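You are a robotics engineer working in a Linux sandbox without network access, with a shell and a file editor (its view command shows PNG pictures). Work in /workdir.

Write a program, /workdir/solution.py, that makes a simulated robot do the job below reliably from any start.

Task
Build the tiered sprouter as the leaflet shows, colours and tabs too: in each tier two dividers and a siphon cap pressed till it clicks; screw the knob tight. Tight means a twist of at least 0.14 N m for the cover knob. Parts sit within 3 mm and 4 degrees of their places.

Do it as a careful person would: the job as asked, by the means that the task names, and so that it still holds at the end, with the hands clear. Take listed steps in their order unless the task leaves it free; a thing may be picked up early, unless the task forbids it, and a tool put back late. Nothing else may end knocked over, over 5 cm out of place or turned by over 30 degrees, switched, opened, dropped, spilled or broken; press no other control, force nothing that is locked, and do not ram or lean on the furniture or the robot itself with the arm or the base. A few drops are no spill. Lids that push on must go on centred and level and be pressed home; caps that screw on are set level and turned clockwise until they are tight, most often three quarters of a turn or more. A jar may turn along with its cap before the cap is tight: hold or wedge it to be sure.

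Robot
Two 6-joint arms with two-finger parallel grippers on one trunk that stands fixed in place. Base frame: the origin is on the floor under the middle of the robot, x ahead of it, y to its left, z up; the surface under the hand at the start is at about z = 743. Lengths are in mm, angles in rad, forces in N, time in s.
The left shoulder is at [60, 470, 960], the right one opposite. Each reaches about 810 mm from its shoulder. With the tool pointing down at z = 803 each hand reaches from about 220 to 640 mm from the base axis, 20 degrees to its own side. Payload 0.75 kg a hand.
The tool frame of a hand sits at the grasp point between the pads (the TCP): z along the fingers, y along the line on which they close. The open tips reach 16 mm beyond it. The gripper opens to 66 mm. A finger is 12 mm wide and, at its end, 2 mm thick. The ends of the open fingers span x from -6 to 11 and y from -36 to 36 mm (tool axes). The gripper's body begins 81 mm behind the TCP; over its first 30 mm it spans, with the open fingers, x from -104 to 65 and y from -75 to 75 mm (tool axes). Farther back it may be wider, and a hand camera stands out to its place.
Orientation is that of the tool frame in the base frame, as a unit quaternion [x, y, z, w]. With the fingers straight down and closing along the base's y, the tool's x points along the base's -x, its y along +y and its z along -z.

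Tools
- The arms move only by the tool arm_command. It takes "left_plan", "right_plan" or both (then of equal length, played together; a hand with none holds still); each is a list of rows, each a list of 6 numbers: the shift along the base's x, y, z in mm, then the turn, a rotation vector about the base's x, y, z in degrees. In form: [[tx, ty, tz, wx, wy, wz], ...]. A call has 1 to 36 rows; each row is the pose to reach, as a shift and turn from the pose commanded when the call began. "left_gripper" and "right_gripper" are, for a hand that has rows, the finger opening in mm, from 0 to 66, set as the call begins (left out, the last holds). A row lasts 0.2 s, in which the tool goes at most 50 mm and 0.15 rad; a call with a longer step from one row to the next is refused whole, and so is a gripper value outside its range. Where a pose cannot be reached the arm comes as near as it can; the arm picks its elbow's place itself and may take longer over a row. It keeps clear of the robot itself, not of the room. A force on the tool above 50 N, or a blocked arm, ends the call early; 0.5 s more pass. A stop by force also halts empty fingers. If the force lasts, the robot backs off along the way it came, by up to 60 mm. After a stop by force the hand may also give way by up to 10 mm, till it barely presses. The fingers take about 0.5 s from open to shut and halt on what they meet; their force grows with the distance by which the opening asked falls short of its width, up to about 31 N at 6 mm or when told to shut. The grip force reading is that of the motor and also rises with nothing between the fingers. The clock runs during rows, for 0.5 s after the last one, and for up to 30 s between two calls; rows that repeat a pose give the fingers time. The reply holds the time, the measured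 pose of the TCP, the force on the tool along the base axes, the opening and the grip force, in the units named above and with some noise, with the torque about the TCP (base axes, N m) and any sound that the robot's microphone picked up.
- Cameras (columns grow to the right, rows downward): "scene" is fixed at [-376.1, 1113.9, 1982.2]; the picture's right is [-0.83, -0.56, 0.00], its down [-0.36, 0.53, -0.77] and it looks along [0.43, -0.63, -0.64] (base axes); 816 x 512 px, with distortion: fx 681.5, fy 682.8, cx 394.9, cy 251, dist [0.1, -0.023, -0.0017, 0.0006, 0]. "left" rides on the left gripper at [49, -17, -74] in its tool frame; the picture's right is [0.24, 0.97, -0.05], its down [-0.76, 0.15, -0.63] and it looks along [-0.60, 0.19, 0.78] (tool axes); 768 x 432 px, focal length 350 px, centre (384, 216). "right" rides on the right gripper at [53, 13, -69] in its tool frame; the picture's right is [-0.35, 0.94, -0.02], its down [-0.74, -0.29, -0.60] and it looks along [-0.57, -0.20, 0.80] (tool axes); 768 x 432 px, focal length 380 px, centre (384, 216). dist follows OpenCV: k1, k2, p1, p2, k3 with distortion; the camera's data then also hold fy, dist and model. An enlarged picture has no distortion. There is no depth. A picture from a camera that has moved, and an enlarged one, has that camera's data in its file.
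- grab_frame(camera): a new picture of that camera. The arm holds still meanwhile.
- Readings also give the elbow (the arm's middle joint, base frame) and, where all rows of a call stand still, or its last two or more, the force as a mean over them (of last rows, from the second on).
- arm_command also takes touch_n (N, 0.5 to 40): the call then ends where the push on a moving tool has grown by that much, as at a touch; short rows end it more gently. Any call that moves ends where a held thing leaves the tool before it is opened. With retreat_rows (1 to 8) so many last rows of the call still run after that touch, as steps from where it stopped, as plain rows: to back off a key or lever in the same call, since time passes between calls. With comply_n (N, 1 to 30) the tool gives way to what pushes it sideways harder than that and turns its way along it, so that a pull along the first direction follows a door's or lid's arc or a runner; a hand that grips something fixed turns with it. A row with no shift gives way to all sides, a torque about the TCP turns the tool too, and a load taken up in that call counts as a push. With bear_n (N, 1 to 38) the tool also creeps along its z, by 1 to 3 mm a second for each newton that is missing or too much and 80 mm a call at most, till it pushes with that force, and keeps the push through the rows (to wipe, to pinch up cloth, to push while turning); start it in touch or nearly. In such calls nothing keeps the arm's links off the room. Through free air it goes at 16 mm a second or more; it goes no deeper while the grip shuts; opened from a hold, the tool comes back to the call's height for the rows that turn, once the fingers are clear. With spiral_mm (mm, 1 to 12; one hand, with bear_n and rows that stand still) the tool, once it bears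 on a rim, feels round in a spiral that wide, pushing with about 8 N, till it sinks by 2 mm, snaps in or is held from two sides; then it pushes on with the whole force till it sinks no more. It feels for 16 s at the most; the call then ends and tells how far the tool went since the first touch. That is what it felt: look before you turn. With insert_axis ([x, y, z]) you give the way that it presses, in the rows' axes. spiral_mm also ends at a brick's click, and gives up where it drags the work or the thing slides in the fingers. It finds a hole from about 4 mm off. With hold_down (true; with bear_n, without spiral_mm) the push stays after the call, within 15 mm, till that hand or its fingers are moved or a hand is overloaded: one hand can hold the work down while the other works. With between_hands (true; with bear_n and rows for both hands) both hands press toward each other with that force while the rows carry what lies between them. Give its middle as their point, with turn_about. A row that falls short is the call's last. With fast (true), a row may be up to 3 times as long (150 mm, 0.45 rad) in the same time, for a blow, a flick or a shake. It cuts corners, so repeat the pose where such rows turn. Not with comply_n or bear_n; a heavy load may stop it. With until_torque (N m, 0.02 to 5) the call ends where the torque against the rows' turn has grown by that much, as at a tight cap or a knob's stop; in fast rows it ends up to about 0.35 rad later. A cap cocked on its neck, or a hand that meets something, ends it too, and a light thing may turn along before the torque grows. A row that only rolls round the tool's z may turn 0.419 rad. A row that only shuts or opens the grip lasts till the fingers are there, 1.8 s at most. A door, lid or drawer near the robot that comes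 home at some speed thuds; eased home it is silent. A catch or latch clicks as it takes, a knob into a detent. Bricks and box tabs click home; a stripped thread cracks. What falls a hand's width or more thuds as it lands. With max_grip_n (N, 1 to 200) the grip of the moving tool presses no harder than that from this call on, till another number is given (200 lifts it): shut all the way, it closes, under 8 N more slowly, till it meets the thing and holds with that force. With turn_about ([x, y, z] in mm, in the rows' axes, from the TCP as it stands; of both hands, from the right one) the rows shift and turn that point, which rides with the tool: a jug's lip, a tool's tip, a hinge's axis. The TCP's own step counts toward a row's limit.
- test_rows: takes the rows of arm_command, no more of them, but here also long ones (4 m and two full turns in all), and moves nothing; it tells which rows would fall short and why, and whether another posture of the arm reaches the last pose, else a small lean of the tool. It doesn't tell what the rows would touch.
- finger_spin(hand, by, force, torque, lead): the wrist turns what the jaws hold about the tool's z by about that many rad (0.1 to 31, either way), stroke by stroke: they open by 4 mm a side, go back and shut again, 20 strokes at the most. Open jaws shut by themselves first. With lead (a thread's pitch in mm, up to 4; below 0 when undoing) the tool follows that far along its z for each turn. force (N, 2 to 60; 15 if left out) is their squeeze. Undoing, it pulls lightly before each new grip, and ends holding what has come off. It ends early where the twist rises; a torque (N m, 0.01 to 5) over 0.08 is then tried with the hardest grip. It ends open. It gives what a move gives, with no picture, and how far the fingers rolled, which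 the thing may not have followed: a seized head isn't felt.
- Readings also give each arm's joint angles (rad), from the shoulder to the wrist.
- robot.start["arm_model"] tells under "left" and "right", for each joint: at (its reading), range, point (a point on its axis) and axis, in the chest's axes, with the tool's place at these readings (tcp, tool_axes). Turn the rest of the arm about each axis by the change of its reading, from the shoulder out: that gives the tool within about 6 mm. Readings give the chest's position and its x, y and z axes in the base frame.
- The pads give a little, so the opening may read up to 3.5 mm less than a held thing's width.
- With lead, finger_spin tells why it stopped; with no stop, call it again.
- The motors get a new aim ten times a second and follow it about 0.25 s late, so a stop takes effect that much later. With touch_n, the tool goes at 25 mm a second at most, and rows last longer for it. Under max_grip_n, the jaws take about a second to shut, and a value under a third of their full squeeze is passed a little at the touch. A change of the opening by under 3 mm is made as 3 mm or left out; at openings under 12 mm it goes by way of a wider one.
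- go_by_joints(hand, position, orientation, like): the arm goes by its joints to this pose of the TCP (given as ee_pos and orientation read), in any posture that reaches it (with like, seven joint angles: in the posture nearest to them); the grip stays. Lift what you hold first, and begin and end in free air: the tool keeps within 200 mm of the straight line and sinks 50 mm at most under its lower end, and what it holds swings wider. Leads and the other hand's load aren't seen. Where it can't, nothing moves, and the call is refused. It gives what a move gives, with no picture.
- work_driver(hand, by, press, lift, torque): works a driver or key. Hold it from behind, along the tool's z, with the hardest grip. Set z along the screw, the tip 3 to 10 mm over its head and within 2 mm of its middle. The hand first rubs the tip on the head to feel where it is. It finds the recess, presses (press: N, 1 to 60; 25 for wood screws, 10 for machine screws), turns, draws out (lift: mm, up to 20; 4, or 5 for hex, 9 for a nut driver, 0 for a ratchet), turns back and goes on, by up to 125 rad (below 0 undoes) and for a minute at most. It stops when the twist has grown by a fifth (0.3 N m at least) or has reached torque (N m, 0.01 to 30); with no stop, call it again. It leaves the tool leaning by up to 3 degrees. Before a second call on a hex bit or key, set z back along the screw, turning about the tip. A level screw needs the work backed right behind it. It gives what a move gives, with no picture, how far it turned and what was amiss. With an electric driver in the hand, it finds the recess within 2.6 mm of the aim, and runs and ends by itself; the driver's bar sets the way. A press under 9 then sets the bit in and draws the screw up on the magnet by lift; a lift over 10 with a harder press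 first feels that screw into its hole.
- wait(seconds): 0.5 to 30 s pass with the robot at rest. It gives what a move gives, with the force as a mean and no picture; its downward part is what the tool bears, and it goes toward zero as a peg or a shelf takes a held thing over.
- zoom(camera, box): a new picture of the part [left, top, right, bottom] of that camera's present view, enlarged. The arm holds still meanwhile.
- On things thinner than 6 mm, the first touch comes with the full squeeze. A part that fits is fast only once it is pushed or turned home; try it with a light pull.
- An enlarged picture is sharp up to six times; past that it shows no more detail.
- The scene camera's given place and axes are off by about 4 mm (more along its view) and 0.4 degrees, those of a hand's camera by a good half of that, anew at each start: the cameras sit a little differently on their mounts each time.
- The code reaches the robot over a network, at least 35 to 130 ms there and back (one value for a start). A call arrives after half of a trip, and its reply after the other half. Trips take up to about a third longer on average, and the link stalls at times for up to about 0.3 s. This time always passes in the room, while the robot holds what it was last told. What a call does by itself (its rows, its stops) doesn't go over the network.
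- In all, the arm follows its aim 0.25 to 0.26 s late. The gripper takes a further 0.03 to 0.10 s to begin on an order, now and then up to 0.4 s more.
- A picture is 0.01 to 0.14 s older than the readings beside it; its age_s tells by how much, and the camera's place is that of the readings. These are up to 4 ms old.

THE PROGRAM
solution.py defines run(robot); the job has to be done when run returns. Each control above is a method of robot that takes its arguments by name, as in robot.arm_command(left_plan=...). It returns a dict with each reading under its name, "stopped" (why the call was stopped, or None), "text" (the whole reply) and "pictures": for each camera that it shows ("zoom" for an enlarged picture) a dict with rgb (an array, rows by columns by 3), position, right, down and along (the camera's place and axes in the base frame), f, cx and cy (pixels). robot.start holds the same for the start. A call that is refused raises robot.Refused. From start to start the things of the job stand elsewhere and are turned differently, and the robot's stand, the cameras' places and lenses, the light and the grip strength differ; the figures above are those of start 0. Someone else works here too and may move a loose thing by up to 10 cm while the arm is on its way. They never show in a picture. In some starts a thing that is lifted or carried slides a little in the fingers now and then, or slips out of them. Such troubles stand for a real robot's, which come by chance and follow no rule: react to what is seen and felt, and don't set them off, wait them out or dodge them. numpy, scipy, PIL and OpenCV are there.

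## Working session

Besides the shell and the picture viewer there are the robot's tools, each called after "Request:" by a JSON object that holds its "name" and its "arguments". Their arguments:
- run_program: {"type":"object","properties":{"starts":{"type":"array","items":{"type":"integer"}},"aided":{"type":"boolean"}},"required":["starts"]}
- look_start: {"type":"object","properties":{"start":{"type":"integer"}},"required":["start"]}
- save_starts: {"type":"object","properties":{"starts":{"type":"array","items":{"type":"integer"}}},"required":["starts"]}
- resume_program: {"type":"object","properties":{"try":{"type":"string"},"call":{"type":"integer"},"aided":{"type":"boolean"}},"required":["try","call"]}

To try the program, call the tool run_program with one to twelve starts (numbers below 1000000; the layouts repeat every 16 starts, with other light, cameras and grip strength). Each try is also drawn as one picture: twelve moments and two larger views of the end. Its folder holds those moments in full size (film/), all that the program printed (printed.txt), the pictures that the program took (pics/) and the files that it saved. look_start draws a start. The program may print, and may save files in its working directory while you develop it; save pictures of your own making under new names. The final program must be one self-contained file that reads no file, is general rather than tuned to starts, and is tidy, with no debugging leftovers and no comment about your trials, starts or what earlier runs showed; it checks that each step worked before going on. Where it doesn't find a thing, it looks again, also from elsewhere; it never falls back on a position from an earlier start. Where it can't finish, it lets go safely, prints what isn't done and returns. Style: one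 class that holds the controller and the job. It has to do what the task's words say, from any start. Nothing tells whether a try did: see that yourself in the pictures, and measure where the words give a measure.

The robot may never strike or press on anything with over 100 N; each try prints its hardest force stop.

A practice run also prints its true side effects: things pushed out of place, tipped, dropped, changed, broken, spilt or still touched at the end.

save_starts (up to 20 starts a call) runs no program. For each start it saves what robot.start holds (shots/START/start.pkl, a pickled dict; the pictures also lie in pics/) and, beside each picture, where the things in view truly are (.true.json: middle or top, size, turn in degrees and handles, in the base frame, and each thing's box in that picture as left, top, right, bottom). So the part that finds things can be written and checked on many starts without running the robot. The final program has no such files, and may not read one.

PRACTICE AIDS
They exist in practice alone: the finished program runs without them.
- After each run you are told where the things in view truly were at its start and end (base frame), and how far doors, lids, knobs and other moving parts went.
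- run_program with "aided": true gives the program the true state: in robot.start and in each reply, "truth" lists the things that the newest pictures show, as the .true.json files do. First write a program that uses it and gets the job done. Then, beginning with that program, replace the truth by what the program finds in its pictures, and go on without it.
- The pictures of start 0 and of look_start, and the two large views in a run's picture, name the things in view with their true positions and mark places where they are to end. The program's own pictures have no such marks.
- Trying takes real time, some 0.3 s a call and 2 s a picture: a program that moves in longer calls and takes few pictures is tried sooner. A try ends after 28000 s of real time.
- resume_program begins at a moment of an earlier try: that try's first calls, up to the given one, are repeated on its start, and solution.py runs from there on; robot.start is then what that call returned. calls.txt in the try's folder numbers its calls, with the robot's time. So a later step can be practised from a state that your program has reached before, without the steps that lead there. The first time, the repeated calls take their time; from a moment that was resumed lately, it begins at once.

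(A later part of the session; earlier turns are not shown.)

Request:
{"name": "run_program", "arguments": {"starts": [32,34,35,36,37,38,39,41,42,45,46,47], "aided": true}}

```text
start 32: the program ran to its end; ended at 1312 s after 876 calls; force stops 0; side effects: none; picture: runs/041_start32/film.png
truly, at the start (base frame, mm): sprouter base middle [462.0, 69.0, 765.0], turned 125.0 degrees; green tier middle [489.0, 279.0, 772.0], turned 101.0 degrees; bed divider middle [414.0, -337.0, 764.0], turned 106.0 degrees; bed divider middle [419.0, -367.0, 764.0], turned 98.0 degrees; yellow tier middle [376.0, -219.0, 772.0], turned 115.0 degrees; bed divider middle [417.0, -414.0, 764.0], turned 99.0 degrees; bed divider middle [555.0, -330.0, 764.0], turned 98.0 degrees; orange tier middle [534.0, -190.0, 772.0], turned -73.0 degrees; bed divider middle [554.0, -377.0, 764.0], turned 105.0 degrees; bed divider middle [570.0, -401.0, 764.0], turned 101.0 degrees; sprouter cover middle [358.0, 253.0, 767.0], turned -78.0 degrees; siphon cap middle [482.0, 399.0, 760.0], turned -14.0 degrees; siphon cap middle [481.0, 463.0, 760.0], turned 129.0 degrees; siphon cap middle [340.0, 431.0, 760.0], turned -74.0 degrees; cover knob middle [285.0, 352.0, 761.0], turned -162.0 degrees; siphon board middle [413.0, 315.0, 748.0], turned -79.0 degrees
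truly, at the end (base frame, mm): sprouter base middle [347.0, 28.0, 765.0], turned 131.0 degrees; green tier middle [341.0, 33.0, 800.0], turned 131.0 degrees; yellow tier middle [353.0, 19.0, 834.0], turned -50.0 degrees; orange tier middle [342.0, 33.0, 868.0], turned 130.0 degrees; sprouter cover middle [348.0, 26.0, 897.0], turned -50.0 degrees; cover knob middle [348.0, 26.0, 912.0], turned 177.0 degrees; siphon board middle [414.0, 315.0, 748.0], turned -79.0 degrees; divider board middle [468.0, -270.0, 753.0], turned -81.0 degrees
The sprouter is built and its knob is tight.

start 34: the program ran to its end; ended at 1369 s after 892 calls; force stops 0; side effects: none; picture: runs/041_start34/film.png
truly, at the start (base frame, mm): sprouter base middle [470.0, -48.0, 771.0], turned -127.0 degrees; green tier middle [545.0, 202.0, 778.0], turned 89.0 degrees; bed divider middle [338.0, -382.0, 770.0], turned 85.0 degrees; bed divider middle [329.0, -436.0, 770.0], turned 83.0 degrees; yellow tier middle [389.0, 207.0, 778.0], turned 88.0 degrees; bed divider middle [333.0, -472.0, 770.0], turned -117.0 degrees; bed divider middle [466.0, -419.0, 770.0], turned 93.0 degrees; orange tier middle [491.0, -285.0, 779.0], turned 73.0 degrees; bed divider middle [479.0, -454.0, 770.0], turned 83.0 degrees; bed divider middle [464.0, -505.0, 770.0], turned 85.0 degrees; sprouter cover middle [336.0, -271.0, 774.0], turned 85.0 degrees; siphon cap middle [604.0, 308.0, 765.0], turned -30.0 degrees; siphon cap middle [591.0, 350.0, 765.0], turned -24.0 degrees; siphon cap middle [457.0, 410.0, 757.0], turned -66.0 degrees; cover knob middle [335.0, 407.0, 759.0], turned -142.0 degrees; divider board middle [417.0, -341.0, 759.0], turned -97.0 degrees
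truly, at the end (base frame, mm): sprouter base middle [337.0, -22.0, 771.0], turned 180.0 degrees; green tier middle [328.0, -24.0, 808.0], turned 180.0 degrees; yellow tier middle [347.0, -25.0, 844.0], turned -1.0 degrees; orange tier middle [328.0, -24.0, 880.0], turned 179.0 degrees; sprouter cover middle [338.0, -25.0, 911.0], turned 178.0 degrees; cover knob middle [338.0, -25.0, 927.0], turned 16.0 degrees; divider board middle [417.0, -341.0, 759.0], turned -97.0 degrees; siphon board middle [475.0, 223.0, 753.0], turned -86.0 degrees
The sprouter is built and its knob is tight.

start 35: the program ran to its end; ended at 1551 s after 1011 calls; force stops 0; side effects: none; picture: runs/041_start35/film.png
truly, at the start (base frame, mm): sprouter base middle [433.0, 11.0, 758.0], turned 65.0 degrees; green tier middle [473.0, -195.0, 765.0], turned 91.0 degrees; bed divider middle [503.0, -381.0, 757.0], turned 82.0 degrees; bed divider middle [508.0, -413.0, 757.0], turned 79.0 degrees; yellow tier middle [446.0, 348.0, 765.0], turned 10.0 degrees; bed divider middle [488.0, -462.0, 757.0], turned 85.0 degrees; bed divider middle [642.0, -361.0, 757.0], turned 94.0 degrees; orange tier middle [607.0, -191.0, 765.0], turned 85.0 degrees; bed divider middle [664.0, -382.0, 757.0], turned 95.0 degrees; bed divider middle [640.0, -454.0, 757.0], turned 88.0 degrees; sprouter cover middle [474.0, 196.0, 760.0], turned -162.0 degrees; siphon cap middle [563.0, 383.0, 744.0], turned 105.0 degrees; siphon cap middle [419.0, 452.0, 744.0], turned -120.0 degrees; siphon cap middle [318.0, 141.0, 752.0], turned 170.0 degrees; divider board middle [561.0, -298.0, 746.0], turned -86.0 degrees; siphon board middle [395.0, 263.0, 740.0], turned 11.0 degrees
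truly, at the end (base frame, mm): sprouter base middle [360.0, 20.0, 758.0], turned -1.0 degrees; green tier middle [369.0, 21.0, 794.0], turned -1.0 degrees; yellow tier middle [349.0, 22.0, 830.0], turned 179.0 degrees; orange tier middle [367.0, 22.0, 866.0], turned -1.0 degrees; sprouter cover middle [357.0, 23.0, 897.0], turned 179.0 degrees; cover knob middle [357.0, 23.0, 912.0], turned 99.0 degrees; siphon board middle [396.0, 262.0, 740.0], turned 11.0 degrees; divider board middle [561.0, -298.0, 746.0], turned -86.0 degrees
The sprouter is built and its knob is tight.

start 36: the program ran to its end; ended at 1341 s after 894 calls; force stops 0; side effects: none; picture: runs/041_start36/film.png
truly, at the start (base frame, mm): sprouter base middle [423.0, -43.0, 761.0], turned 167.0 degrees; green tier middle [517.0, -303.0, 769.0], turned 79.0 degrees; bed divider middle [348.0, -400.0, 760.0], turned 88.0 degrees; bed divider middle [303.0, -442.0, 760.0], turned 75.0 degrees; yellow tier middle [359.0, -287.0, 769.0], turned 79.0 degrees; bed divider middle [290.0, -494.0, 760.0], turned 78.0 degrees; bed divider middle [479.0, -420.0, 760.0], turned -111.0 degrees; orange tier middle [410.0, 179.0, 768.0], turned 99.0 degrees; bed divider middle [477.0, -483.0, 760.0], turned -96.0 degrees; bed divider middle [442.0, -526.0, 760.0], turned 74.0 degrees; sprouter cover middle [559.0, 150.0, 764.0], turned 86.0 degrees; siphon cap middle [553.0, 273.0, 756.0], turned -107.0 degrees; siphon cap middle [582.0, 337.0, 756.0], turned -104.0 degrees; siphon cap middle [347.0, 399.0, 748.0], turned 175.0 degrees; cover knob middle [417.0, 379.0, 751.0], turned 23.0 degrees; siphon board middle [493.0, 210.0, 743.0], turned -96.0 degrees
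truly, at the end (base frame, mm): sprouter base middle [340.0, -21.0, 761.0], turned 166.0 degrees; green tier middle [330.0, -20.0, 798.0], turned 165.0 degrees; yellow tier middle [349.0, -25.0, 834.0], turned -16.0 degrees; orange tier middle [330.0, -19.0, 869.0], turned 164.0 degrees; sprouter cover middle [339.0, -21.0, 900.0], turned -15.0 degrees; cover knob middle [339.0, -21.0, 916.0], turned 37.0 degrees; divider board middle [412.0, -362.0, 749.0], turned -105.0 degrees; siphon board middle [493.0, 210.0, 743.0], turned -95.0 degrees
The sprouter is built and its knob is tight.

start 37: the program ran to its end; ended at 1584 s after 995 calls; force stops 0; side effects: none; picture: runs/041_start37/film.png
truly, at the start (base frame, mm): sprouter base middle [417.0, 42.0, 763.0], turned -160.0 degrees; green tier middle [525.0, -186.0, 770.0], turned 85.0 degrees; bed divider middle [358.0, -306.0, 762.0], turned 86.0 degrees; bed divider middle [383.0, -342.0, 762.0], turned 83.0 degrees; yellow tier middle [405.0, 244.0, 771.0], turned -103.0 degrees; bed divider middle [339.0, -386.0, 762.0], turned -116.0 degrees; bed divider middle [521.0, -325.0, 762.0], turned 86.0 degrees; orange tier middle [386.0, -204.0, 770.0], turned -100.0 degrees; bed divider middle [516.0, -382.0, 762.0], turned -117.0 degrees; bed divider middle [483.0, -427.0, 762.0], turned 83.0 degrees; sprouter cover middle [546.0, 252.0, 766.0], turned 72.0 degrees; siphon cap middle [656.0, 403.0, 750.0], turned 12.0 degrees; siphon cap middle [657.0, 447.0, 750.0], turned -161.0 degrees; siphon cap middle [388.0, 375.0, 758.0], turned -83.0 degrees; cover knob middle [363.0, 449.0, 760.0], turned 88.0 degrees; divider board middle [449.0, -266.0, 751.0], turned -100.0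 degrees
truly, at the end (base frame, mm): sprouter base middle [431.0, 14.0, 763.0], turned 171.0 degrees; green tier middle [423.0, 14.0, 799.0], turned 171.0 degrees; bed divider middle [358.0, -306.0, 762.0], turned 86.0 degrees; bed divider middle [408.0, 17.0, 799.0], turned 171.0 degrees; yellow tier middle [406.0, 243.0, 771.0], turned -103.0 degrees; bed divider middle [456.0, 8.0, 799.0], turned 171.0 degrees; bed divider middle [521.0, -325.0, 762.0], turned 86.0 degrees; orange tier middle [386.0, -204.0, 770.0], turned -100.0 degrees; bed divider middle [516.0, -382.0, 762.0], turned -117.0 degrees; bed divider middle [483.0, -427.0, 762.0], turned 83.0 degrees; siphon cap middle [471.0, 427.0, 760.0], turned -128.0 degrees; siphon cap middle [657.0, 447.0, 750.0], turned -161.0 degrees; siphon cap middle [381.0, 21.0, 799.0], turned 58.0 degrees; cover knob middle [365.0, 449.0, 760.0], turned 88.0 degrees; siphon board middle [474.0, 307.0, 746.0], turned -91.0 degrees; divider board middle [449.0, -266.0, 751.0], turned -100.0 degrees
Stopped: the siphon cap 1 does not go in. Not fitted: yellow tier, orange tier, cover, divider 1, divider 3, divider 4, divider 6, siphon cap 1, siphon cap 2, siphon cap 3, knob.

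start 38: the program ran to its end; ended at 200 s after 92 calls; force stops 0; side effects: none; picture: runs/041_start38/film.png
truly, at the start (base frame, mm): sprouter base middle [445.0, -31.0, 763.0], turned -75.0 degrees; green tier middle [582.0, -211.0, 771.0], turned 104.0 degrees; bed divider middle [427.0, -395.0, 762.0], turned 116.0 degrees; bed divider middle [447.0, -422.0, 762.0], turned 99.0 degrees; yellow tier middle [333.0, 130.0, 770.0], turned -67.0 degrees; bed divider middle [438.0, -465.0, 762.0], turned -60.0 degrees; bed divider middle [606.0, -341.0, 762.0], turned -67.0 degrees; orange tier middle [466.0, 209.0, 770.0], turned 114.0 degrees; bed divider middle [601.0, -399.0, 762.0], turned 99.0 degrees; bed divider middle [623.0, -426.0, 762.0], turned 100.0 degrees; sprouter cover middle [433.0, -246.0, 766.0], turned 90.0 degrees; siphon cap middle [464.0, 350.0, 757.0], turned -88.0 degrees; siphon cap middle [459.0, 415.0, 757.0], turned -12.0 degrees; siphon cap middle [301.0, 397.0, 749.0], turned -22.0 degrees; cover knob middle [330.0, 362.0, 759.0], turned -147.0 degrees; divider board middle [508.0, -304.0, 751.0], turned -81.0 degrees
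truly, at the end (base frame, mm): sprouter base middle [445.0, -31.0, 763.0], turned -75.0 degrees; green tier middle [582.0, -211.0, 771.0], turned 104.0 degrees; bed divider middle [427.0, -395.0, 762.0], turned 116.0 degrees; bed divider middle [447.0, -422.0, 762.0], turned 99.0 degrees; yellow tier middle [333.0, 130.0, 770.0], turned -67.0 degrees; bed divider middle [438.0, -465.0, 762.0], turned -60.0 degrees; bed divider middle [606.0, -341.0, 762.0], turned -67.0 degrees; orange tier middle [466.0, 209.0, 770.0], turned 114.0 degrees; bed divider middle [601.0, -399.0, 762.0], turned 99.0 degrees; bed divider middle [623.0, -426.0, 762.0], turned 100.0 degrees; sprouter cover middle [433.0, -246.0, 766.0], turned 90.0 degrees; siphon cap middle [464.0, 350.0, 757.0], turned -88.0 degrees; siphon cap middle [459.0, 415.0, 757.0], turned -12.0 degrees; siphon cap middle [301.0, 397.0, 749.0], turned -22.0 degrees; cover knob middle [330.0, 362.0, 759.0], turned -147.0 degrees; divider board middle [508.0, -304.0, 751.0], turned -81.0 degrees
Stopped: the base was not found. Not fitted: green tier, yellow tier, orange tier, cover, divider 1, divider 2, divider 3, divider 4, divider 5, divider 6, siphon cap 1, siphon cap 2, siphon cap 3, knob.

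start 39: the program ran to its end; ended at 1385 s after 932 calls; force stops 0; side effects: none; picture: runs/041_start39/film.png
truly, at the start (base frame, mm): sprouter base middle [520.0, -28.0, 764.0], turned 52.0 degrees; green tier middle [540.0, -303.0, 771.0], turned -90.0 degrees; bed divider middle [365.0, -421.0, 763.0], turned 101.0 degrees; bed divider middle [371.0, -464.0, 763.0], turned 97.0 degrees; yellow tier middle [377.0, -291.0, 771.0], turned 82.0 degrees; bed divider middle [371.0, -499.0, 763.0], turned 97.0 degrees; bed divider middle [529.0, -409.0, 763.0], turned 93.0 degrees; orange tier middle [626.0, 177.0, 772.0], turned 93.0 degrees; bed divider middle [544.0, -455.0, 763.0], turned 86.0 degrees; bed divider middle [524.0, -500.0, 763.0], turned -73.0 degrees; sprouter cover middle [476.0, 174.0, 767.0], turned -80.0 degrees; siphon cap middle [718.0, 301.0, 751.0], turned 46.0 degrees; siphon cap middle [611.0, 362.0, 760.0], turned -66.0 degrees; siphon cap middle [447.0, 307.0, 760.0], turned -99.0 degrees; cover knob middle [400.0, 420.0, 753.0], turned 76.0 degrees; divider board middle [462.0, -359.0, 753.0], turned -94.0 degrees
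truly, at the end (base frame, mm): sprouter base middle [382.0, -40.0, 764.0], turned 88.0 degrees; green tier middle [380.0, -30.0, 800.0], turned 88.0 degrees; yellow tier middle [380.0, -48.0, 834.0], turned -91.0 degrees; orange tier middle [380.0, -29.0, 868.0], turned 89.0 degrees; sprouter cover middle [379.0, -38.0, 898.0], turned -91.0 degrees; cover knob middle [379.0, -38.0, 913.0], turned -96.0 degrees; divider board middle [462.0, -359.0, 753.0], turned -94.0 degrees; siphon board middle [541.0, 239.0, 747.0], turned -90.0 degrees
The sprouter is built and its knob is tight.

start 41: the program ran to its end; ended at 1350 s after 878 calls; force stops 1, the hardest at 53 N; side effects: none; picture: runs/041_start41/film.png
truly, at the start (base frame, mm): sprouter base middle [386.0, 9.0, 762.0], turned 64.0 degrees; green tier middle [491.0, 258.0, 769.0], turned 108.0 degrees; bed divider middle [411.0, -346.0, 761.0], turned 98.0 degrees; bed divider middle [430.0, -373.0, 761.0], turned 108.0 degrees; yellow tier middle [402.0, -201.0, 769.0], turned 101.0 degrees; bed divider middle [405.0, -419.0, 761.0], turned -58.0 degrees; bed divider middle [549.0, -302.0, 761.0], turned 88.0 degrees; orange tier middle [342.0, 240.0, 769.0], turned -81.0 degrees; bed divider middle [562.0, -347.0, 761.0], turned 92.0 degrees; bed divider middle [555.0, -387.0, 761.0], turned -92.0 degrees; sprouter cover middle [533.0, -167.0, 765.0], turned 97.0 degrees; siphon cap middle [587.0, 399.0, 749.0], turned -65.0 degrees; siphon cap middle [500.0, 407.0, 756.0], turned -51.0 degrees; siphon cap middle [290.0, 344.0, 756.0], turned -80.0 degrees; cover knob middle [310.0, 389.0, 758.0], turned -14.0 degrees; divider board middle [476.0, -269.0, 750.0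], turned -82.0 degrees
truly, at the end (base frame, mm): sprouter base middle [352.0, 23.0, 762.0], turned -16.0 degrees; green tier middle [362.0, 21.0, 798.0], turned -16.0 degrees; yellow tier middle [344.0, 26.0, 833.0], turned 164.0 degrees; orange tier middle [362.0, 20.0, 869.0], turned -16.0 degrees; sprouter cover middle [353.0, 23.0, 899.0], turned 164.0 degrees; cover knob middle [353.0, 23.0, 915.0], turned 177.0 degrees; siphon board middle [423.0, 289.0, 744.0], turned -85.0 degrees; divider board middle [476.0, -269.0, 750.0], turned -82.0 degrees
The sprouter is built and its knob is tight.

start 42: the program ran to its end; ended at 1487 s after 1036 calls; force stops 0; side effects: none; picture: runs/041_start42/film.png
truly, at the start (base frame, mm): sprouter base middle [360.0, -60.0, 763.0], turned -111.0 degrees; green tier middle [413.0, 170.0, 769.0], turned -99.0 degrees; bed divider middle [303.0, -415.0, 762.0], turned 84.0 degrees; bed divider middle [299.0, -451.0, 762.0], turned 84.0 degrees; yellow tier middle [549.0, 137.0, 769.0], turned -104.0 degrees; bed divider middle [299.0, -492.0, 762.0], turned 66.0 degrees; bed divider middle [472.0, -419.0, 762.0], turned 86.0 degrees; orange tier middle [454.0, -289.0, 770.0], turned -102.0 degrees; bed divider middle [467.0, -459.0, 762.0], turned 88.0 degrees; bed divider middle [433.0, -483.0, 762.0], turned 81.0 degrees; sprouter cover middle [316.0, -280.0, 765.0], turned 84.0 degrees; siphon cap middle [668.0, 230.0, 749.0], turned -24.0 degrees; siphon cap middle [590.0, 326.0, 757.0], turned -75.0 degrees; siphon cap middle [412.0, 349.0, 757.0], turned -152.0 degrees; cover knob middle [384.0, 337.0, 759.0], turned -55.0 degrees; divider board middle [384.0, -355.0, 751.0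], turned -96.0 degrees
truly, at the end (base frame, mm): sprouter base middle [357.0, -1.0, 763.0], turned -150.0 degrees; green tier middle [348.0, -6.0, 799.0], turned -150.0 degrees; yellow tier middle [363.0, 4.0, 834.0], turned 30.0 degrees; orange tier middle [346.0, -6.0, 869.0], turned -150.0 degrees; sprouter cover middle [353.0, -1.0, 900.0], turned 30.0 degrees; cover knob middle [353.0, -1.0, 915.0], turned -72.0 degrees; divider board middle [383.0, -356.0, 751.0], turned -96.0 degrees; siphon board middle [494.0, 216.0, 745.0], turned -102.0 degrees
The sprouter is built and its knob is tight.

start 45: the program ran to its end; ended at 1452 s after 935 calls; force stops 0; side effects: none; picture: runs/041_start45/film.png
truly, at the start (base frame, mm): sprouter base middle [445.0, -65.0, 759.0], turned -22.0 degrees; green tier middle [486.0, -264.0, 766.0], turned -79.0 degrees; bed divider middle [350.0, -395.0, 758.0], turned 86.0 degrees; bed divider middle [348.0, -425.0, 758.0], turned 93.0 degrees; yellow tier middle [520.0, 150.0, 767.0], turned 83.0 degrees; bed divider middle [313.0, -455.0, 758.0], turned 92.0 degrees; bed divider middle [464.0, -397.0, 758.0], turned 96.0 degrees; orange tier middle [353.0, -283.0, 766.0], turned 89.0 degrees; bed divider middle [489.0, -427.0, 758.0], turned 81.0 degrees; bed divider middle [451.0, -484.0, 758.0], turned 99.0 degrees; sprouter cover middle [364.0, 189.0, 762.0], turned 74.0 degrees; siphon cap middle [588.0, 313.0, 755.0], turned -179.0 degrees; siphon cap middle [553.0, 365.0, 755.0], turned 80.0 degrees; siphon cap middle [348.0, 381.0, 755.0], turned 63.0 degrees; cover knob middle [401.0, 392.0, 757.0], turned 21.0 degrees; divider board middle [411.0, -345.0, 748.0], turned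 -94.0 degrees
truly, at the end (base frame, mm): sprouter base middle [387.0, -36.0, 759.0], turned -24.0 degrees; green tier middle [395.0, -38.0, 792.0], turned -24.0 degrees; bed divider middle [350.0, -395.0, 758.0], turned 86.0 degrees; bed divider middle [409.0, -44.0, 792.0], turned 156.0 degrees; yellow tier middle [518.0, 151.0, 767.0], turned 84.0 degrees; bed divider middle [367.0, -25.0, 792.0], turned 156.0 degrees; bed divider middle [464.0, -397.0, 758.0], turned 96.0 degrees; orange tier middle [353.0, -283.0, 766.0], turned 89.0 degrees; bed divider middle [489.0, -427.0, 758.0], turned 81.0 degrees; bed divider middle [451.0, -484.0, 758.0], turned 99.0 degrees; sprouter cover middle [362.0, 188.0, 762.0], turned 74.0 degrees; siphon cap middle [586.0, 310.0, 755.0], turned -96.0 degrees; siphon cap middle [495.0, 351.0, 757.0], turned -110.0 degrees; siphon cap middle [431.0, -54.0, 792.0], turned 52.0 degrees; cover knob middle [383.0, 339.0, 757.0], turned 22.0 degrees; divider board middle [411.0, -345.0, 748.0], turned -94.0 degrees
Stopped: the siphon cap 3 does not go in. Not fitted: yellow tier, orange tier, cover, divider 1, divider 2, divider 3, divider 4, siphon cap 1, siphon cap 2, siphon cap 3, knob.

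start 46: the program ran to its end; ended at 1395 s after 951 calls; force stops 0; side effects: none; picture: runs/041_start46/film.png
truly, at the start (base frame, mm): sprouter base middle [373.0, 69.0, 757.0], turned -57.0 degrees; green tier middle [274.0, 279.0, 764.0], turned 100.0 degrees; bed divider middle [400.0, -259.0, 756.0], turned -78.0 degrees; bed divider middle [406.0, -328.0, 756.0], turned 93.0 degrees; yellow tier middle [533.0, -153.0, 764.0], turned -85.0 degrees; bed divider middle [416.0, -350.0, 756.0], turned 98.0 degrees; bed divider middle [567.0, -251.0, 756.0], turned 98.0 degrees; orange tier middle [394.0, -150.0, 764.0], turned 101.0 degrees; bed divider middle [561.0, -289.0, 756.0], turned 99.0 degrees; bed divider middle [559.0, -311.0, 756.0], turned 97.0 degrees; sprouter cover middle [428.0, 306.0, 759.0], turned -35.0 degrees; siphon cap middle [453.0, 484.0, 752.0], turned -24.0 degrees; siphon cap middle [329.0, 477.0, 752.0], turned 151.0 degrees; siphon cap middle [235.0, 412.0, 752.0], turned -100.0 degrees; cover knob middle [235.0, 475.0, 753.0], turned 96.0 degrees; divider board middle [468.0, -211.0, 746.0], turned -82.0 degrees
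truly, at the end (base frame, mm): sprouter base middle [330.0, 52.0, 757.0], turned -29.0 degrees; green tier middle [324.0, 57.0, 791.0], turned 151.0 degrees; yellow tier middle [339.0, 48.0, 824.0], turned -29.0 degrees; orange tier middle [324.0, 56.0, 857.0], turned 150.0 degrees; sprouter cover middle [332.0, 51.0, 886.0], turned -30.0 degrees; cover knob middle [332.0, 51.0, 900.0], turned 137.0 degrees; siphon board middle [341.0, 349.0, 740.0], turned -80.0 degrees; divider board middle [468.0, -210.0, 746.0], turned -83.0 degrees
The sprouter is built and its knob is tight.

start 47: the program ran to its end; ended at 1423 s after 918 calls; force stops 0; side effects: none; picture: runs/041_start47/film.png
truly, at the start (base frame, mm): sprouter base middle [430.0, -25.0, 766.0], turned -44.0 degrees; green tier middle [340.0, 199.0, 774.0], turned -80.0 degrees; bed divider middle [388.0, -421.0, 765.0], turned 101.0 degrees; bed divider middle [389.0, -445.0, 765.0], turned -84.0 degrees; yellow tier middle [481.0, 247.0, 774.0], turned 114.0 degrees; bed divider middle [402.0, -478.0, 765.0], turned 107.0 degrees; bed divider middle [533.0, -394.0, 765.0], turned 96.0 degrees; orange tier middle [527.0, -264.0, 773.0], turned -92.0 degrees; bed divider middle [536.0, -430.0, 765.0], turned -68.0 degrees; bed divider middle [540.0, -466.0, 765.0], turned 96.0 degrees; sprouter cover middle [371.0, -274.0, 769.0], turned -172.0 degrees; siphon cap middle [565.0, 361.0, 753.0], turned -102.0 degrees; siphon cap middle [482.0, 416.0, 761.0], turned 174.0 degrees; siphon cap middle [383.0, 354.0, 761.0], turned 83.0 degrees; cover knob middle [257.0, 341.0, 763.0], turned -51.0 degrees; siphon board middle [404.0, 257.0, 749.0], turned -75.0 degrees
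truly, at the end (base frame, mm): sprouter base middle [317.0, -6.0, 766.0], turned 1.0 degrees; green tier middle [326.0, -5.0, 802.0], turned 1.0 degrees; yellow tier middle [306.0, -6.0, 837.0], turned -179.0 degrees; orange tier middle [324.0, -7.0, 872.0], turned 1.0 degrees; sprouter cover middle [314.0, -8.0, 903.0], turned -179.0 degrees; cover knob middle [314.0, -8.0, 918.0], turned 81.0 degrees; divider board middle [452.0, -335.0, 754.0], turned -84.0 degrees; siphon board middle [405.0, 257.0, 749.0], turned -75.0 degrees
The sprouter is built and its knob is tight.
```

```bash
cd /workdir; python3 tmp/su.py 041; wc -l dev/*.py; df -h . | tail -1; ls runs | tail -20
```

```text
041/32 42 Bps |69 Tp:.~ |108 Dp:.:. |149 Dp:.:. |191 Crpsp:. |244 Tp:. |278 Dp:.:.~ |327 Dp:.~:. |369 CrpL?rpsp:.~ |425 Tp:. |461 Dp:.~:. |506 Dp:.~:. |553 Crpsrpsp:. |615 Vp:. |648 Kp:.kooooooot END 876 1312.0
041/34 54 Bps |83 Tp:.~~.~.~ |142 Dp:.:. |183 Dp:.:. |227 Crpsp:.~ |282 Tp:.~~ |318 Dp:.:.~ |361 Dp:.:. |400 Crpsrpsp:. |463 Tp:. |497 Dp:.:. |542 Dp:.:. |582 Crpsrpsp:. |650 Vp:. |680 Kp:.k.kooooooot END 892 1369.2
041/35 52 Bp!!!s |81 Tp:.~ |116 Dp:.:. |155 Dp:.:. |199 Crpsp:.P#! |272 Tp:. |309 Dp:.:.~ |354 Dp:.~:. |397 Crpsp:.~P |463 Tp:..~ |512 Dp:.~:.~ |553 Dp:.~:. |593 Crpsrpsp:.~ |658 Vp:.~ |694 KrpL?rpsL?rpsp:.k.kooooooooot END 1011 1550.9
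041/36 50 BpL?p!!!s |84 Tp:. |114 Dp:.:.~ |158 Dp:.~:. |205 Crpsp:. |259 Tp:.~ |291 Dp:.:. |334 Dp:.~:.~Xp:.~:. |421 Crpsp:. |463 Tp:. |497 Dp:.:. |537 Dp:.:. |578 Crpsrpsp:. |644 Vp:.~ |680 Kp:.k!ooooooot! END 894 1341.2
041/37 48 Bps |76 Tp:..~ |127 Dp:.:.~ |165 Dp:.~:.~Xp:.:.~ |259 Crpsp:.~LX?rps?p:.~~~.~~~.~~~.~~~.~~~.~~~.~~~.~~~.~~~.~~~.~~~:.~~~.~~~.~~~.!~~~.~~~.~~~.!~~~.!~~~.~~~.~~~.~~~:.~~~.~~~.~~~.~~~.~~~.~~~.~~~.~~~.~~~.~~~.~~~ GIVEUP the siphon cap 1 does not go ins END 995 1584.2
041/38 50 B GIVEUP the base was not found END 92 200.3
041/39 46 Bps |73 Tp:. |101 Dp:.:. |149 Dp:.~:. |190 Crpsp:.~P#! |264 Tp:. |295 Dp:.:. |331 Dp:.:. |372 Crpsrpsp:.~P# |459 Tp!:. |495 Dp:.:. |530 Dp:.:. |565 Crpsrpsp:.~ |627 Vp!:.Xp:. |690 Kp:.kooooooot END 932 1384.5
041/41 42 Bps |73 Tp:. |104 Dp:.:. |147 Dp:.:.~~ |191 Crpsp:. |244 Tp:. |275 Dp:.~:.~ |320 Dp:.:.~ |358 Crp#!L?rpsp:.~ |418 TpL?p:. |454 Dp:.:. |500 Dp:.~:.~ |547 Crpsrpsp:.~ |613 V!p:. |644 Kp:.koooooooot END 878 1349.7
041/42 42 Bps |76 Tp:.~ |107 Dp:.:. |153 Dp:.~:. |196 Crpsrpsp:.P |288 TpL?p:.~ |333 Dp:.:.~ |381 Dp:.:. |424 Crpsrpsp:.P# |505 Tp:.~ |537 Dp:.:. |576 Dp:.~:. |625 CrpsrpsL?p:.~ |703 Vp:. |736 Kp:.koooooootot#ot! END 1036 1486.8
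041/45 46 Bps |75 Tp:. |109 Dp:.:.~ |150 Dp:.:. |191 Crpsp:.~LX?rps?p:.~~~.~~~.~~~.~~~.~~~.~~~.~~~.~~~.~~~.~~~.~~~:.~~~.~~~.~~~.~~~.~~~.~~~.~~~.~~~.~~~.~~~.~~~:.~~~.~~~.~~~.~~~.~~~.!!!~~~.~~~.!!!!!.!!!~~~.!!!!!!!~~~.!!!!~~~! GIVEUP the siphon cap 3 does not go ins END 935 1451.9
041/46 50 Bps |86 Tp:.~ |118 Dp:.~:.~ |160 Dp:.:.~ |209 Crpsp:.~ |260 Tp:.~ |292 Dp:.:. |333 Dp:.:. |375 Crpsrpsp:.~ |438 Tp:.~ |472 Dp:.:.~~.~~.!..~.~~.~ |623 Dp:.:. |673 CrpL?rpsp:. |728 Vp:. |758 Kp:.kooooooot END 951 1394.8
041/47 48 Bps |74 Tp:. |104 Dp:.~:. |145 Dp:.:. |188 Crpsp:.~ |246 Tp:. |281 Dp:.:. |321 Dp:.~:.~ |363 Crpsp:.~ |418 Tp:. |449 Dp:.~:. |489 Dp:.:. |530 CrpsrpsL?p:.~ |596 Vp:. |631 Kp:.k.k.koooooooot END 918 1423.0
   146 dev/dbg.py
   126 dev/fit0.py
    72 dev/kin.py
   458 dev/p1.py
   442 dev/p2.py
   282 dev/p3.py
   141 dev/p4.py
   487 dev/p5.py
   125 dev/p6.py
  2279 total
/dev/vda        252G   13G   69G  16% /
038_start8
039_start10
039_start2
039_start5
039_start8
040_start10
040_start5
040_start8
041_start32
041_start34
041_start35
041_start36
041_start37
041_start38
041_start39
041_start41
041_start42
041_start45
041_start46
041_start47
```

```bash
cd /workdir; cat dev/p3*.py
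```

```text
    # ------------------------------------------------------------ moving

    def read(self, reply):
        """Takes in a reply's readings. The farther a hand has moved, the less is known of its remaining error."""
        self.reply = reply
        self.sounds += str(reply.get('heard') or '')
        for arm in self.arms:
            joints = np.delete(reply[f'{arm.name}_joint angles'], 2) * SENSES[arm.name]
            frames = links(arm.shoulder, joints)
            slopes = tool_slopes(frames)[:3]
            miss = reply[f'{arm.name}_ee_pos'] - frames[-1][:3, 3]
            joints += slopes.T @ np.linalg.solve(slopes @ slopes.T + 2e4 * np.eye(3), miss)
            if arm.joints is not None:
                kept = np.exp(-norm((joints - arm.joints) * (2, 2, 1.5, 1, 1, .5)))
                self.state[arm.at] *= kept
                self.covariance[arm.at] *= kept
                self.covariance[:, arm.at] *= kept
                self.covariance[arm.at, arm.at] += (1 - kept ** 2) * (self.doubt * WANDER) ** 2
            arm.joints, arm.load = joints, levers(frames)
            arm.width, arm.force = reply[f'{arm.name}_width'], np.array(reply[f'{arm.name}_force'])
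            for side, finger in arm.fingers.items():
                finger.home = shift(y=side * arm.width / 2)

    def other(self, arm):
        return self.right if arm is self.left else self.left

    def solve(self, arm, poses):
        """The joint readings at which the tool truly has the poses, and the strain of that (infinite: impossible)."""
        offsets, sag, stand = np.split(self.state[arm.errors], [6, 12])
        joints, stretch = joints_for(arm.shoulder + stand, poses @ inv(nudged(arm.home, self.state[arm.at])))
        joints = joints - offsets - sag * levers(links(arm.shoulder, joints))
        room = np.minimum(joints - LOWEST_JOINTS, HIGHEST_JOINTS - joints).min(-1)
        strain = ramp(stretch, STRETCH - 25, STRETCH) ** 2 + ramp(room, .25, 0) ** 2 + .02 * joints[..., 5] ** 2
        return joints, np.where((stretch < STRETCH) & (room > 0), strain, np.inf)

    def tool_at(self, arm, joints):
        """The tool's true poses at these joint readings."""
        offsets, sag, stand = np.split(self.state[arm.errors], [6, 12])
        true = joints + offsets + sag * levers(links(arm.shoulder, joints))
        return links(arm.shoulder + stand, true)[-1] @ nudged(arm.home, self.state[arm.at])

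    def send(self, arm, aims, **options):
        """Commands a row for each set of joint angles, with more between them where a step would be too long.

        A stop leaves both arms commanded to about where they are; the next free move shows how far off that is.
        """
        rows = []
        for start, end in zip([arm.aim, *aims], aims):
            poses = links(arm.shoulder, np.linspace(start, end, int(abs(end - start).max() / .17) + 2))[-1]
            steps = np.array([change_between(*pair) for pair in zip(poses, poses[1:])])
            count = len(steps) * max(norm(steps[:, :3], axis=1).max() / 48, norm(steps[:, 3:], axis=1).max() / .145)
            rows += list(np.linspace(start, end, int(count) + 2)[1:])
        for first in range(0, len(rows), 36):
            chunk = np.array([arm.aim, *rows[first:first + 36]])
            origin, *poses = links(arm.shoulder, chunk)[-1]
            plan = [(change_between(origin, pose) * np.repeat([1, 180 / pi], 3)).tolist() for pose in poses]
            self.read(self.robot.arm_command(**{f'{arm.name}_plan': plan}, **options))
            arm.aim = chunk[-1]
            if self.reply['stopped']:
                for one in self.arms:
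                    one.aim, one.adrift = one.joints.copy(), True
                return False
        return True

    def go_by_joints(self, arm, joints):
        """Moves the arm in a way that leaves it with a commanded pose that is known exactly."""
        pose = links(arm.shoulder, joints)[-1]
        self.read(self.robot.go_by_joints(hand=arm.name, position=pose[:3, 3].tolist(),
                                          orientation=Rotation.from_matrix(pose[:3, :3]).as_quat().tolist(),
                                          like=np.insert(joints * SENSES[arm.name], 2, 0).tolist()))
        arm.aim, arm.adrift = joints, False

    def follow(self, arm, waypoints, pace=1., opening=None, free=True):
        """Goes through joint readings, commanding each joint as far off as its sag and friction need.

        The pace is a share of the top speed. A move that is free of contact refines what is known of the friction.
        """
        path = np.array([arm.joints, *waypoints])
        poses = links(arm.shoulder, path)[-1]
        steps = [change_between(start, end) for start, end in zip(poses, poses[1:])]
        spans = [max(norm(step[:3]) / 44, norm(step[3:]) / .135, abs(change).max() / .16, 1e-3)
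                 for step, change in zip(steps, np.diff(path, axis=0))]
        marks = np.r_[0, np.cumsum(spans)]
        times, speed = [marks[-1]], .05
        while times[-1] > speed:
            times.append(times[-1] - speed)
            speed = min(2.6 * speed, pace)
        times = np.array([0, *times[::-1]])
        rows = np.transpose([np.interp(times, marks, joint) for joint in path.T])
        legs = np.diff(path, axis=0)[np.clip(np.searchsorted(marks, times) - 1, 0, len(steps) - 1)]
        lag, aims = arm.joints - arm.aim, []
        for row, leg, up, down in zip(rows, legs, *(resting_lags(arm.shoulder, rows) + arm.bias[:, None])):
            lag = np.select([leg > 1e-9, leg < -1e-9], [up, down], np.clip(lag, .8 * up + .2 * down, .2 * up + .8 * down))
            aims.append(row - lag)
        options = {}
        if opening is not None and opening != arm.opening:
            arm.opening, options = opening, {f'{arm.name}_gripper': float(opening), 'max_grip_n': 200}
        finished = self.send(arm, [*aims, aims[-1]], **options)
        miss = arm.joints - path[-1]
        free = free and finished and norm(arm.force) < 16
        if free and arm.adrift:
            arm.aim = arm.aim + miss
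        elif free and abs(miss).max() < .04:
            moved = np.array([legs[-1] > 1e-9, legs[-1] < -1e-9])
            arm.bias = np.clip(arm.bias + (.5 * moved + .15 * moved[::-1]) * miss, -.02, .02)
        return finished

    def economical(self, arm, pose):
        """Joint readings for a pose, leaving still those joints whose coarse steps would do more harm than good."""
        joints = self.solve(arm, pose)[0]
        slopes = tool_slopes(links(arm.shoulder, joints)) / np.array([.3, .3, 1., .008, .008, .005])[:, None]
        best = (np.inf, None)
        for moving in np.indices((2,) * 6).reshape(6, -1).T.astype(bool):
            change = np.zeros(6)
            change[moving] = np.linalg.lstsq(slopes[:, moving], slopes @ (joints - arm.joints), rcond=None)[0]
            cost = ((slopes @ (joints - arm.joints - change)) ** 2).sum() + ((.0011 * slopes[:, moving]) ** 2).sum()
            best = min(best, (cost, change), key=lambda choice: choice[0])
        return arm.joints + best[1]

    def glide(self, arm, pose, pace=.35, tries=1, tolerance=.5, **options):
        """A short straight move, repeated till the tool is over the place to within the tolerance."""
        for attempt in range(tries):
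            miss = change_between(self.pose(arm), pose)
            joints = self.economical(arm, pose)
            close = norm(miss[:2]) < tolerance and abs(miss[Z]) < 3 * tolerance and norm(miss[3:]) < .03 * tolerance
            if attempt and (close or (joints == arm.joints).all()):
                break
            if abs(joints - arm.joints).max() > .8 or not self.follow(arm, [joints], pace, **options):
                return False
        return True

    def grip(self, arm, opening, force=200):
        arm.opening = opening
        return self.send(arm, [arm.aim] * (2 if force == 200 else 6), max_grip_n=force,
                         **{f'{arm.name}_gripper': float(opening)})

    def sink(self, arm, depth):
        """Lowers the tool by the shoulder alone, which doesn't thrust it aside when it meets something."""
        slope = tool_slopes(links(arm.shoulder, arm.joints))[Z, 1]
        return self.follow(arm, [arm.joints - (0, depth / slope, 0, 0, 0, 0)], .05, free=False)

    def bear(self, arm, push):
        """Bends the joints' springs so that the tool, which touches something, reads so many N straight down."""
        lacking = ((0, 0, push) - arm.force) * (.6, .6, 1)
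        bend = -lacking @ tool_slopes(links(arm.shoulder, arm.joints))[:3] / STIFFNESS
        return self.send(arm, arm.aim + np.outer((.5, 1, 1, 1, 1), bend))

    def stir(self, arm, radius, toward):
        """Commands the tool once round a small circle, by its waist and its wrist, whose middle drifts by a shift."""
        joints, angles = [0, 1, 4], np.r_[around(8), 0]
        slopes = tool_slopes(links(arm.shoulder, arm.joints))[:3, joints]
        bends = np.zeros((len(angles) + 3, 6))
        bends[:, joints] = np.outer(ramp(np.arange(len(bends)), -1, 4), np.linalg.solve(slopes, toward))
        bends[:-3, 0] += radius * np.cos(angles) / norm(slopes[:, 0])
        bends[:-3, 4] += .7 * radius * np.sin(angles) / HAND
        return self.send(arm, arm.aim + bends)

    def beyond(self, points, *more):
        """How far points lie beyond the area over which the parts are spread, widened to take in some more corners."""
        corners = [apply(self.placing(t), t.model.corners)[:, :2] for t in self.known() if t.parent not in self.arms]
        corners = np.vstack([self.area, *corners])
        self.area = corners[ConvexHull(corners).vertices]
        sides = ConvexHull(np.vstack([self.area, *more])).equations
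        return (points[..., :2] @ sides[:, :2].T + sides[:, 2]).max(-1)

    @staticmethod
    def distance_to(mask, points):
        """How far points lie from the cells of the ground map that the mask marks."""
        distances = MAP_CELL * (np.minimum(cv2.distanceTransform((~mask).astype('u1'), cv2.DIST_L2, 5), 500) - .5)
        cells = np.clip(np.rint((points[..., :2] - MAP_LOW) / MAP_CELL), 0, np.array(mask.shape) - 1).astype(int)
        return distances[cells[..., X], cells[..., Y]]

    def clearance(self, arm, poses, opening, load=None, but=None):
        """For each tool pose: the room round the fingers and their load, under them, round the rest of the arm, and
        toward the other hand."""
        spheres = hand_spheres(opening, arm.camera.home)
        if load:
            held = apply(inv(self.pose(arm)) @ self.placing(load), load.model.corners)
            pairs = np.random.default_rng(0).integers(len(held), size=(2, 150))
            spheres = np.vstack([spheres, np.pad(np.vstack([held, held[pairs].mean(0)]), ((0, 0), (0, 1)))])
        forearm = apply(links(arm.shoulder, joints_for(arm.shoulder, poses)[0])[3], block((-70, -140), (0,), (0,)))
        points, radii = np.hstack([apply(poses, spheres[:, :3]), forearm]), np.r_[spheres[:, 3], 32, 32]
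        height = points[..., Z] - self.level(self.table)
        beside = np.where(height < 6, self.distance_to(self.ground_votes.argmax(0) == BOARD, points), np.inf)
        room = np.where(radii > 0, height - 9, beside)
        outside = self.beyond(points, FORECOURT) - 15
        room = np.minimum(room, np.where(outside > -radii, np.maximum(.45 * height - .9 * outside, height - 290), np.inf))
        room = np.minimum(room, np.maximum(points[..., X] - 175, points[..., Z] - 835))
        for thing in self.known():
            if thing is not load and thing is not but:
                near = norm(points - self.middle(thing), axis=-1) < 1.1 * thing.model.radius + radii + 40
                depth = depth_in(thing.model, apply(inv(self.placing(thing)), points[near])) * self.size()
                room[near] = np.minimum(room[near], depth)
        room -= radii
        other, apart = self.other(arm), np.inf
        body = np.vstack([hand_spheres(0, other.camera.home)[:9], [0, 0, -25, 35 + other.width / 2]])
        for pose in [] if but else [self.pose(other), *other.bound_for]:
            gaps = norm(points[..., None, :] - apply(pose, body[:, :3]), axis=-1) - body[:, 3] - 15
            apart = np.minimum(apart, (gaps.min(-1) - radii).min(-1))
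        return Record(fingers=room[:, radii == 0].min(-1), under=height[:, radii == 0].min(-1) - 12,
                      body=room[:, radii > 0].min(-1), apart=apart)

    def route(self, arm, pose, opening):
        """The lowest way to a pose that clears everything, or else the best one. The heavy base is kept low."""
        start, goal = self.pose(arm), self.solve(arm, pose)[0]
        lifts = [0] if arm.held is self.base else [0, 20, 40, 65, 95, 130, 170, 220, 280]
        best = Record(lack=np.inf)
        for z in np.add(min(start[Z, 3], pose[Z, 3]), lifts):
            lifted = [self.solve(arm, shift(z=z - end[Z, 3]) @ end)[0] for end in (start, pose) if z > end[Z, 3] + 5]
            waypoints = np.clip([*lifted, goal], LOWEST_JOINTS - .05, HIGHEST_JOINTS + .02)
            steps = np.vstack([np.linspace(a, b, int(abs(b - a).max() / .04) + 2)
                               for a, b in zip([arm.joints, *waypoints], waypoints)])
            poses = self.tool_at(arm, steps)
            room = self.clearance(arm, poses, max(arm.width, opening or 0), arm.held)
            rooms = np.array([room.fingers, room.under, room.body, room.apart])
            out, back = (norm(poses[:, :2, 3] - poses[end, :2, 3], axis=1) + 60 * norm(steps[:, 3:] - steps[end, 3:], axis=1)
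                         for end in (0, -1))
            wanted = np.minimum(np.minimum(rooms[:, :1] + .4 * out, rooms[:, -1:] + .4 * back) - 3, 22)
            lacks = np.maximum(wanted - rooms, 0).max(1)
            if lacks @ (4, 4, 4, 1) < best.lack - 4:
                best = Record(lack=lacks @ (4, 4, 4, 1), waypoints=waypoints, hindered=lacks[-1] > 15)
            if best.lack < 4:
                break
        return best

    def travel(self, arm, pose, opening=None):
        """Goes to a pose through free air; the other hand makes way if it has to. False if the load is lost."""
        other, arm.parked = self.other(arm), False
        for _ in range(3):
            route = self.route(arm, pose, opening)
            if (route.hindered or route.lack > 40) and not (other.parked or other.held):
                self.park(other)
                route = self.route(arm, pose, opening)
            if self.follow(arm, route.waypoints, .5 if arm.held is self.base else 1, opening):
                goal = route.waypoints[-1]
                if arm.adrift or abs(arm.joints - goal).max() > .3:
                    with suppress(self.robot.Refused):
                        self.go_by_joints(arm, goal - np.mean(resting_lags(arm.shoulder, goal), 0))
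                return True
            if arm.held:
                self.grip(arm, 0)
                if not self.holding(arm.move):
                    return False
            self.glide(arm, shift(z=40) @ self.pose(arm))
        raise GiveUp(f'the {arm.name} arm is blocked')

    def vantage(self, arm, point, distance, elevation, bearing=None, details=None):
        """A free pose from which the arm's camera sees the point between the fingers, or None.

        The details are points that the other hand should not hide when it gets to where it is bound for.
        """
        bearings, elevations, stretches = np.meshgrid(around(36), elevation + np.array([0, -7, 7, -14, 14, -25]),
                                                      (1, 1.2, 1.5))
        poses = (shift(*point) @ turn(Z, bearings) @ turn(Y, radians(elevations - 90)) @ DOWN
                 @ shift(z=-distance * stretches) @ inv(arm.gaze))
        joints, cost = self.solve(arm, poses)
        cost += abs(elevations - elevation) / 10 + 3 * (stretches - 1) + .6 * abs(joints - arm.joints).max(-1)
        if bearing is not None:
            swings = np.arccos(np.cos(bearings[..., None] - bearing)).min(-1)
            cost += 4 * swings if details is None else 2.5 * swings ** 2
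        if details is not None:
            rays = unit(apply(poses, arm.camera.home[:3, 3])[..., None, :] - details)
            middles = apply(self.other(arm).bound_for[0], BULK[:, :3]) - details[:, None]
            gaps = norm(np.cross(rays[..., None, :], middles), axis=-1) - BULK[:, 3]
            cost += 5 * ramp(gaps.min(-1), 10, -5).mean(-1)
        order = np.argsort(cost, None)[:np.isfinite(cost).sum()]
        for batch in np.array_split(order, len(order) // 12 + 1):
            choices = poses.reshape(-1, 4, 4)[batch]
            room = self.clearance(arm, choices, OPEN)
            for pose in choices[np.min([room.fingers, room.under, room.body, room.apart], 0) > 18]:
                return pose
        return None

    def view_from(self, arm, point, distance, elevation, bearing=None, details=None):
        pose = self.vantage(arm, point, distance, elevation, bearing, details)
        return pose is not None and self.travel(arm, pose, OPEN)

    def park(self, arm):
        """Takes the hand out of the way, to in front of its shoulder."""
        opening, arm.parked = None if arm.held else OPEN, True
        self.follow(arm, self.route(arm, shift(*arm.shoulder + (290, 0, 40)) @ DOWN, opening).waypoints, opening=opening)
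```

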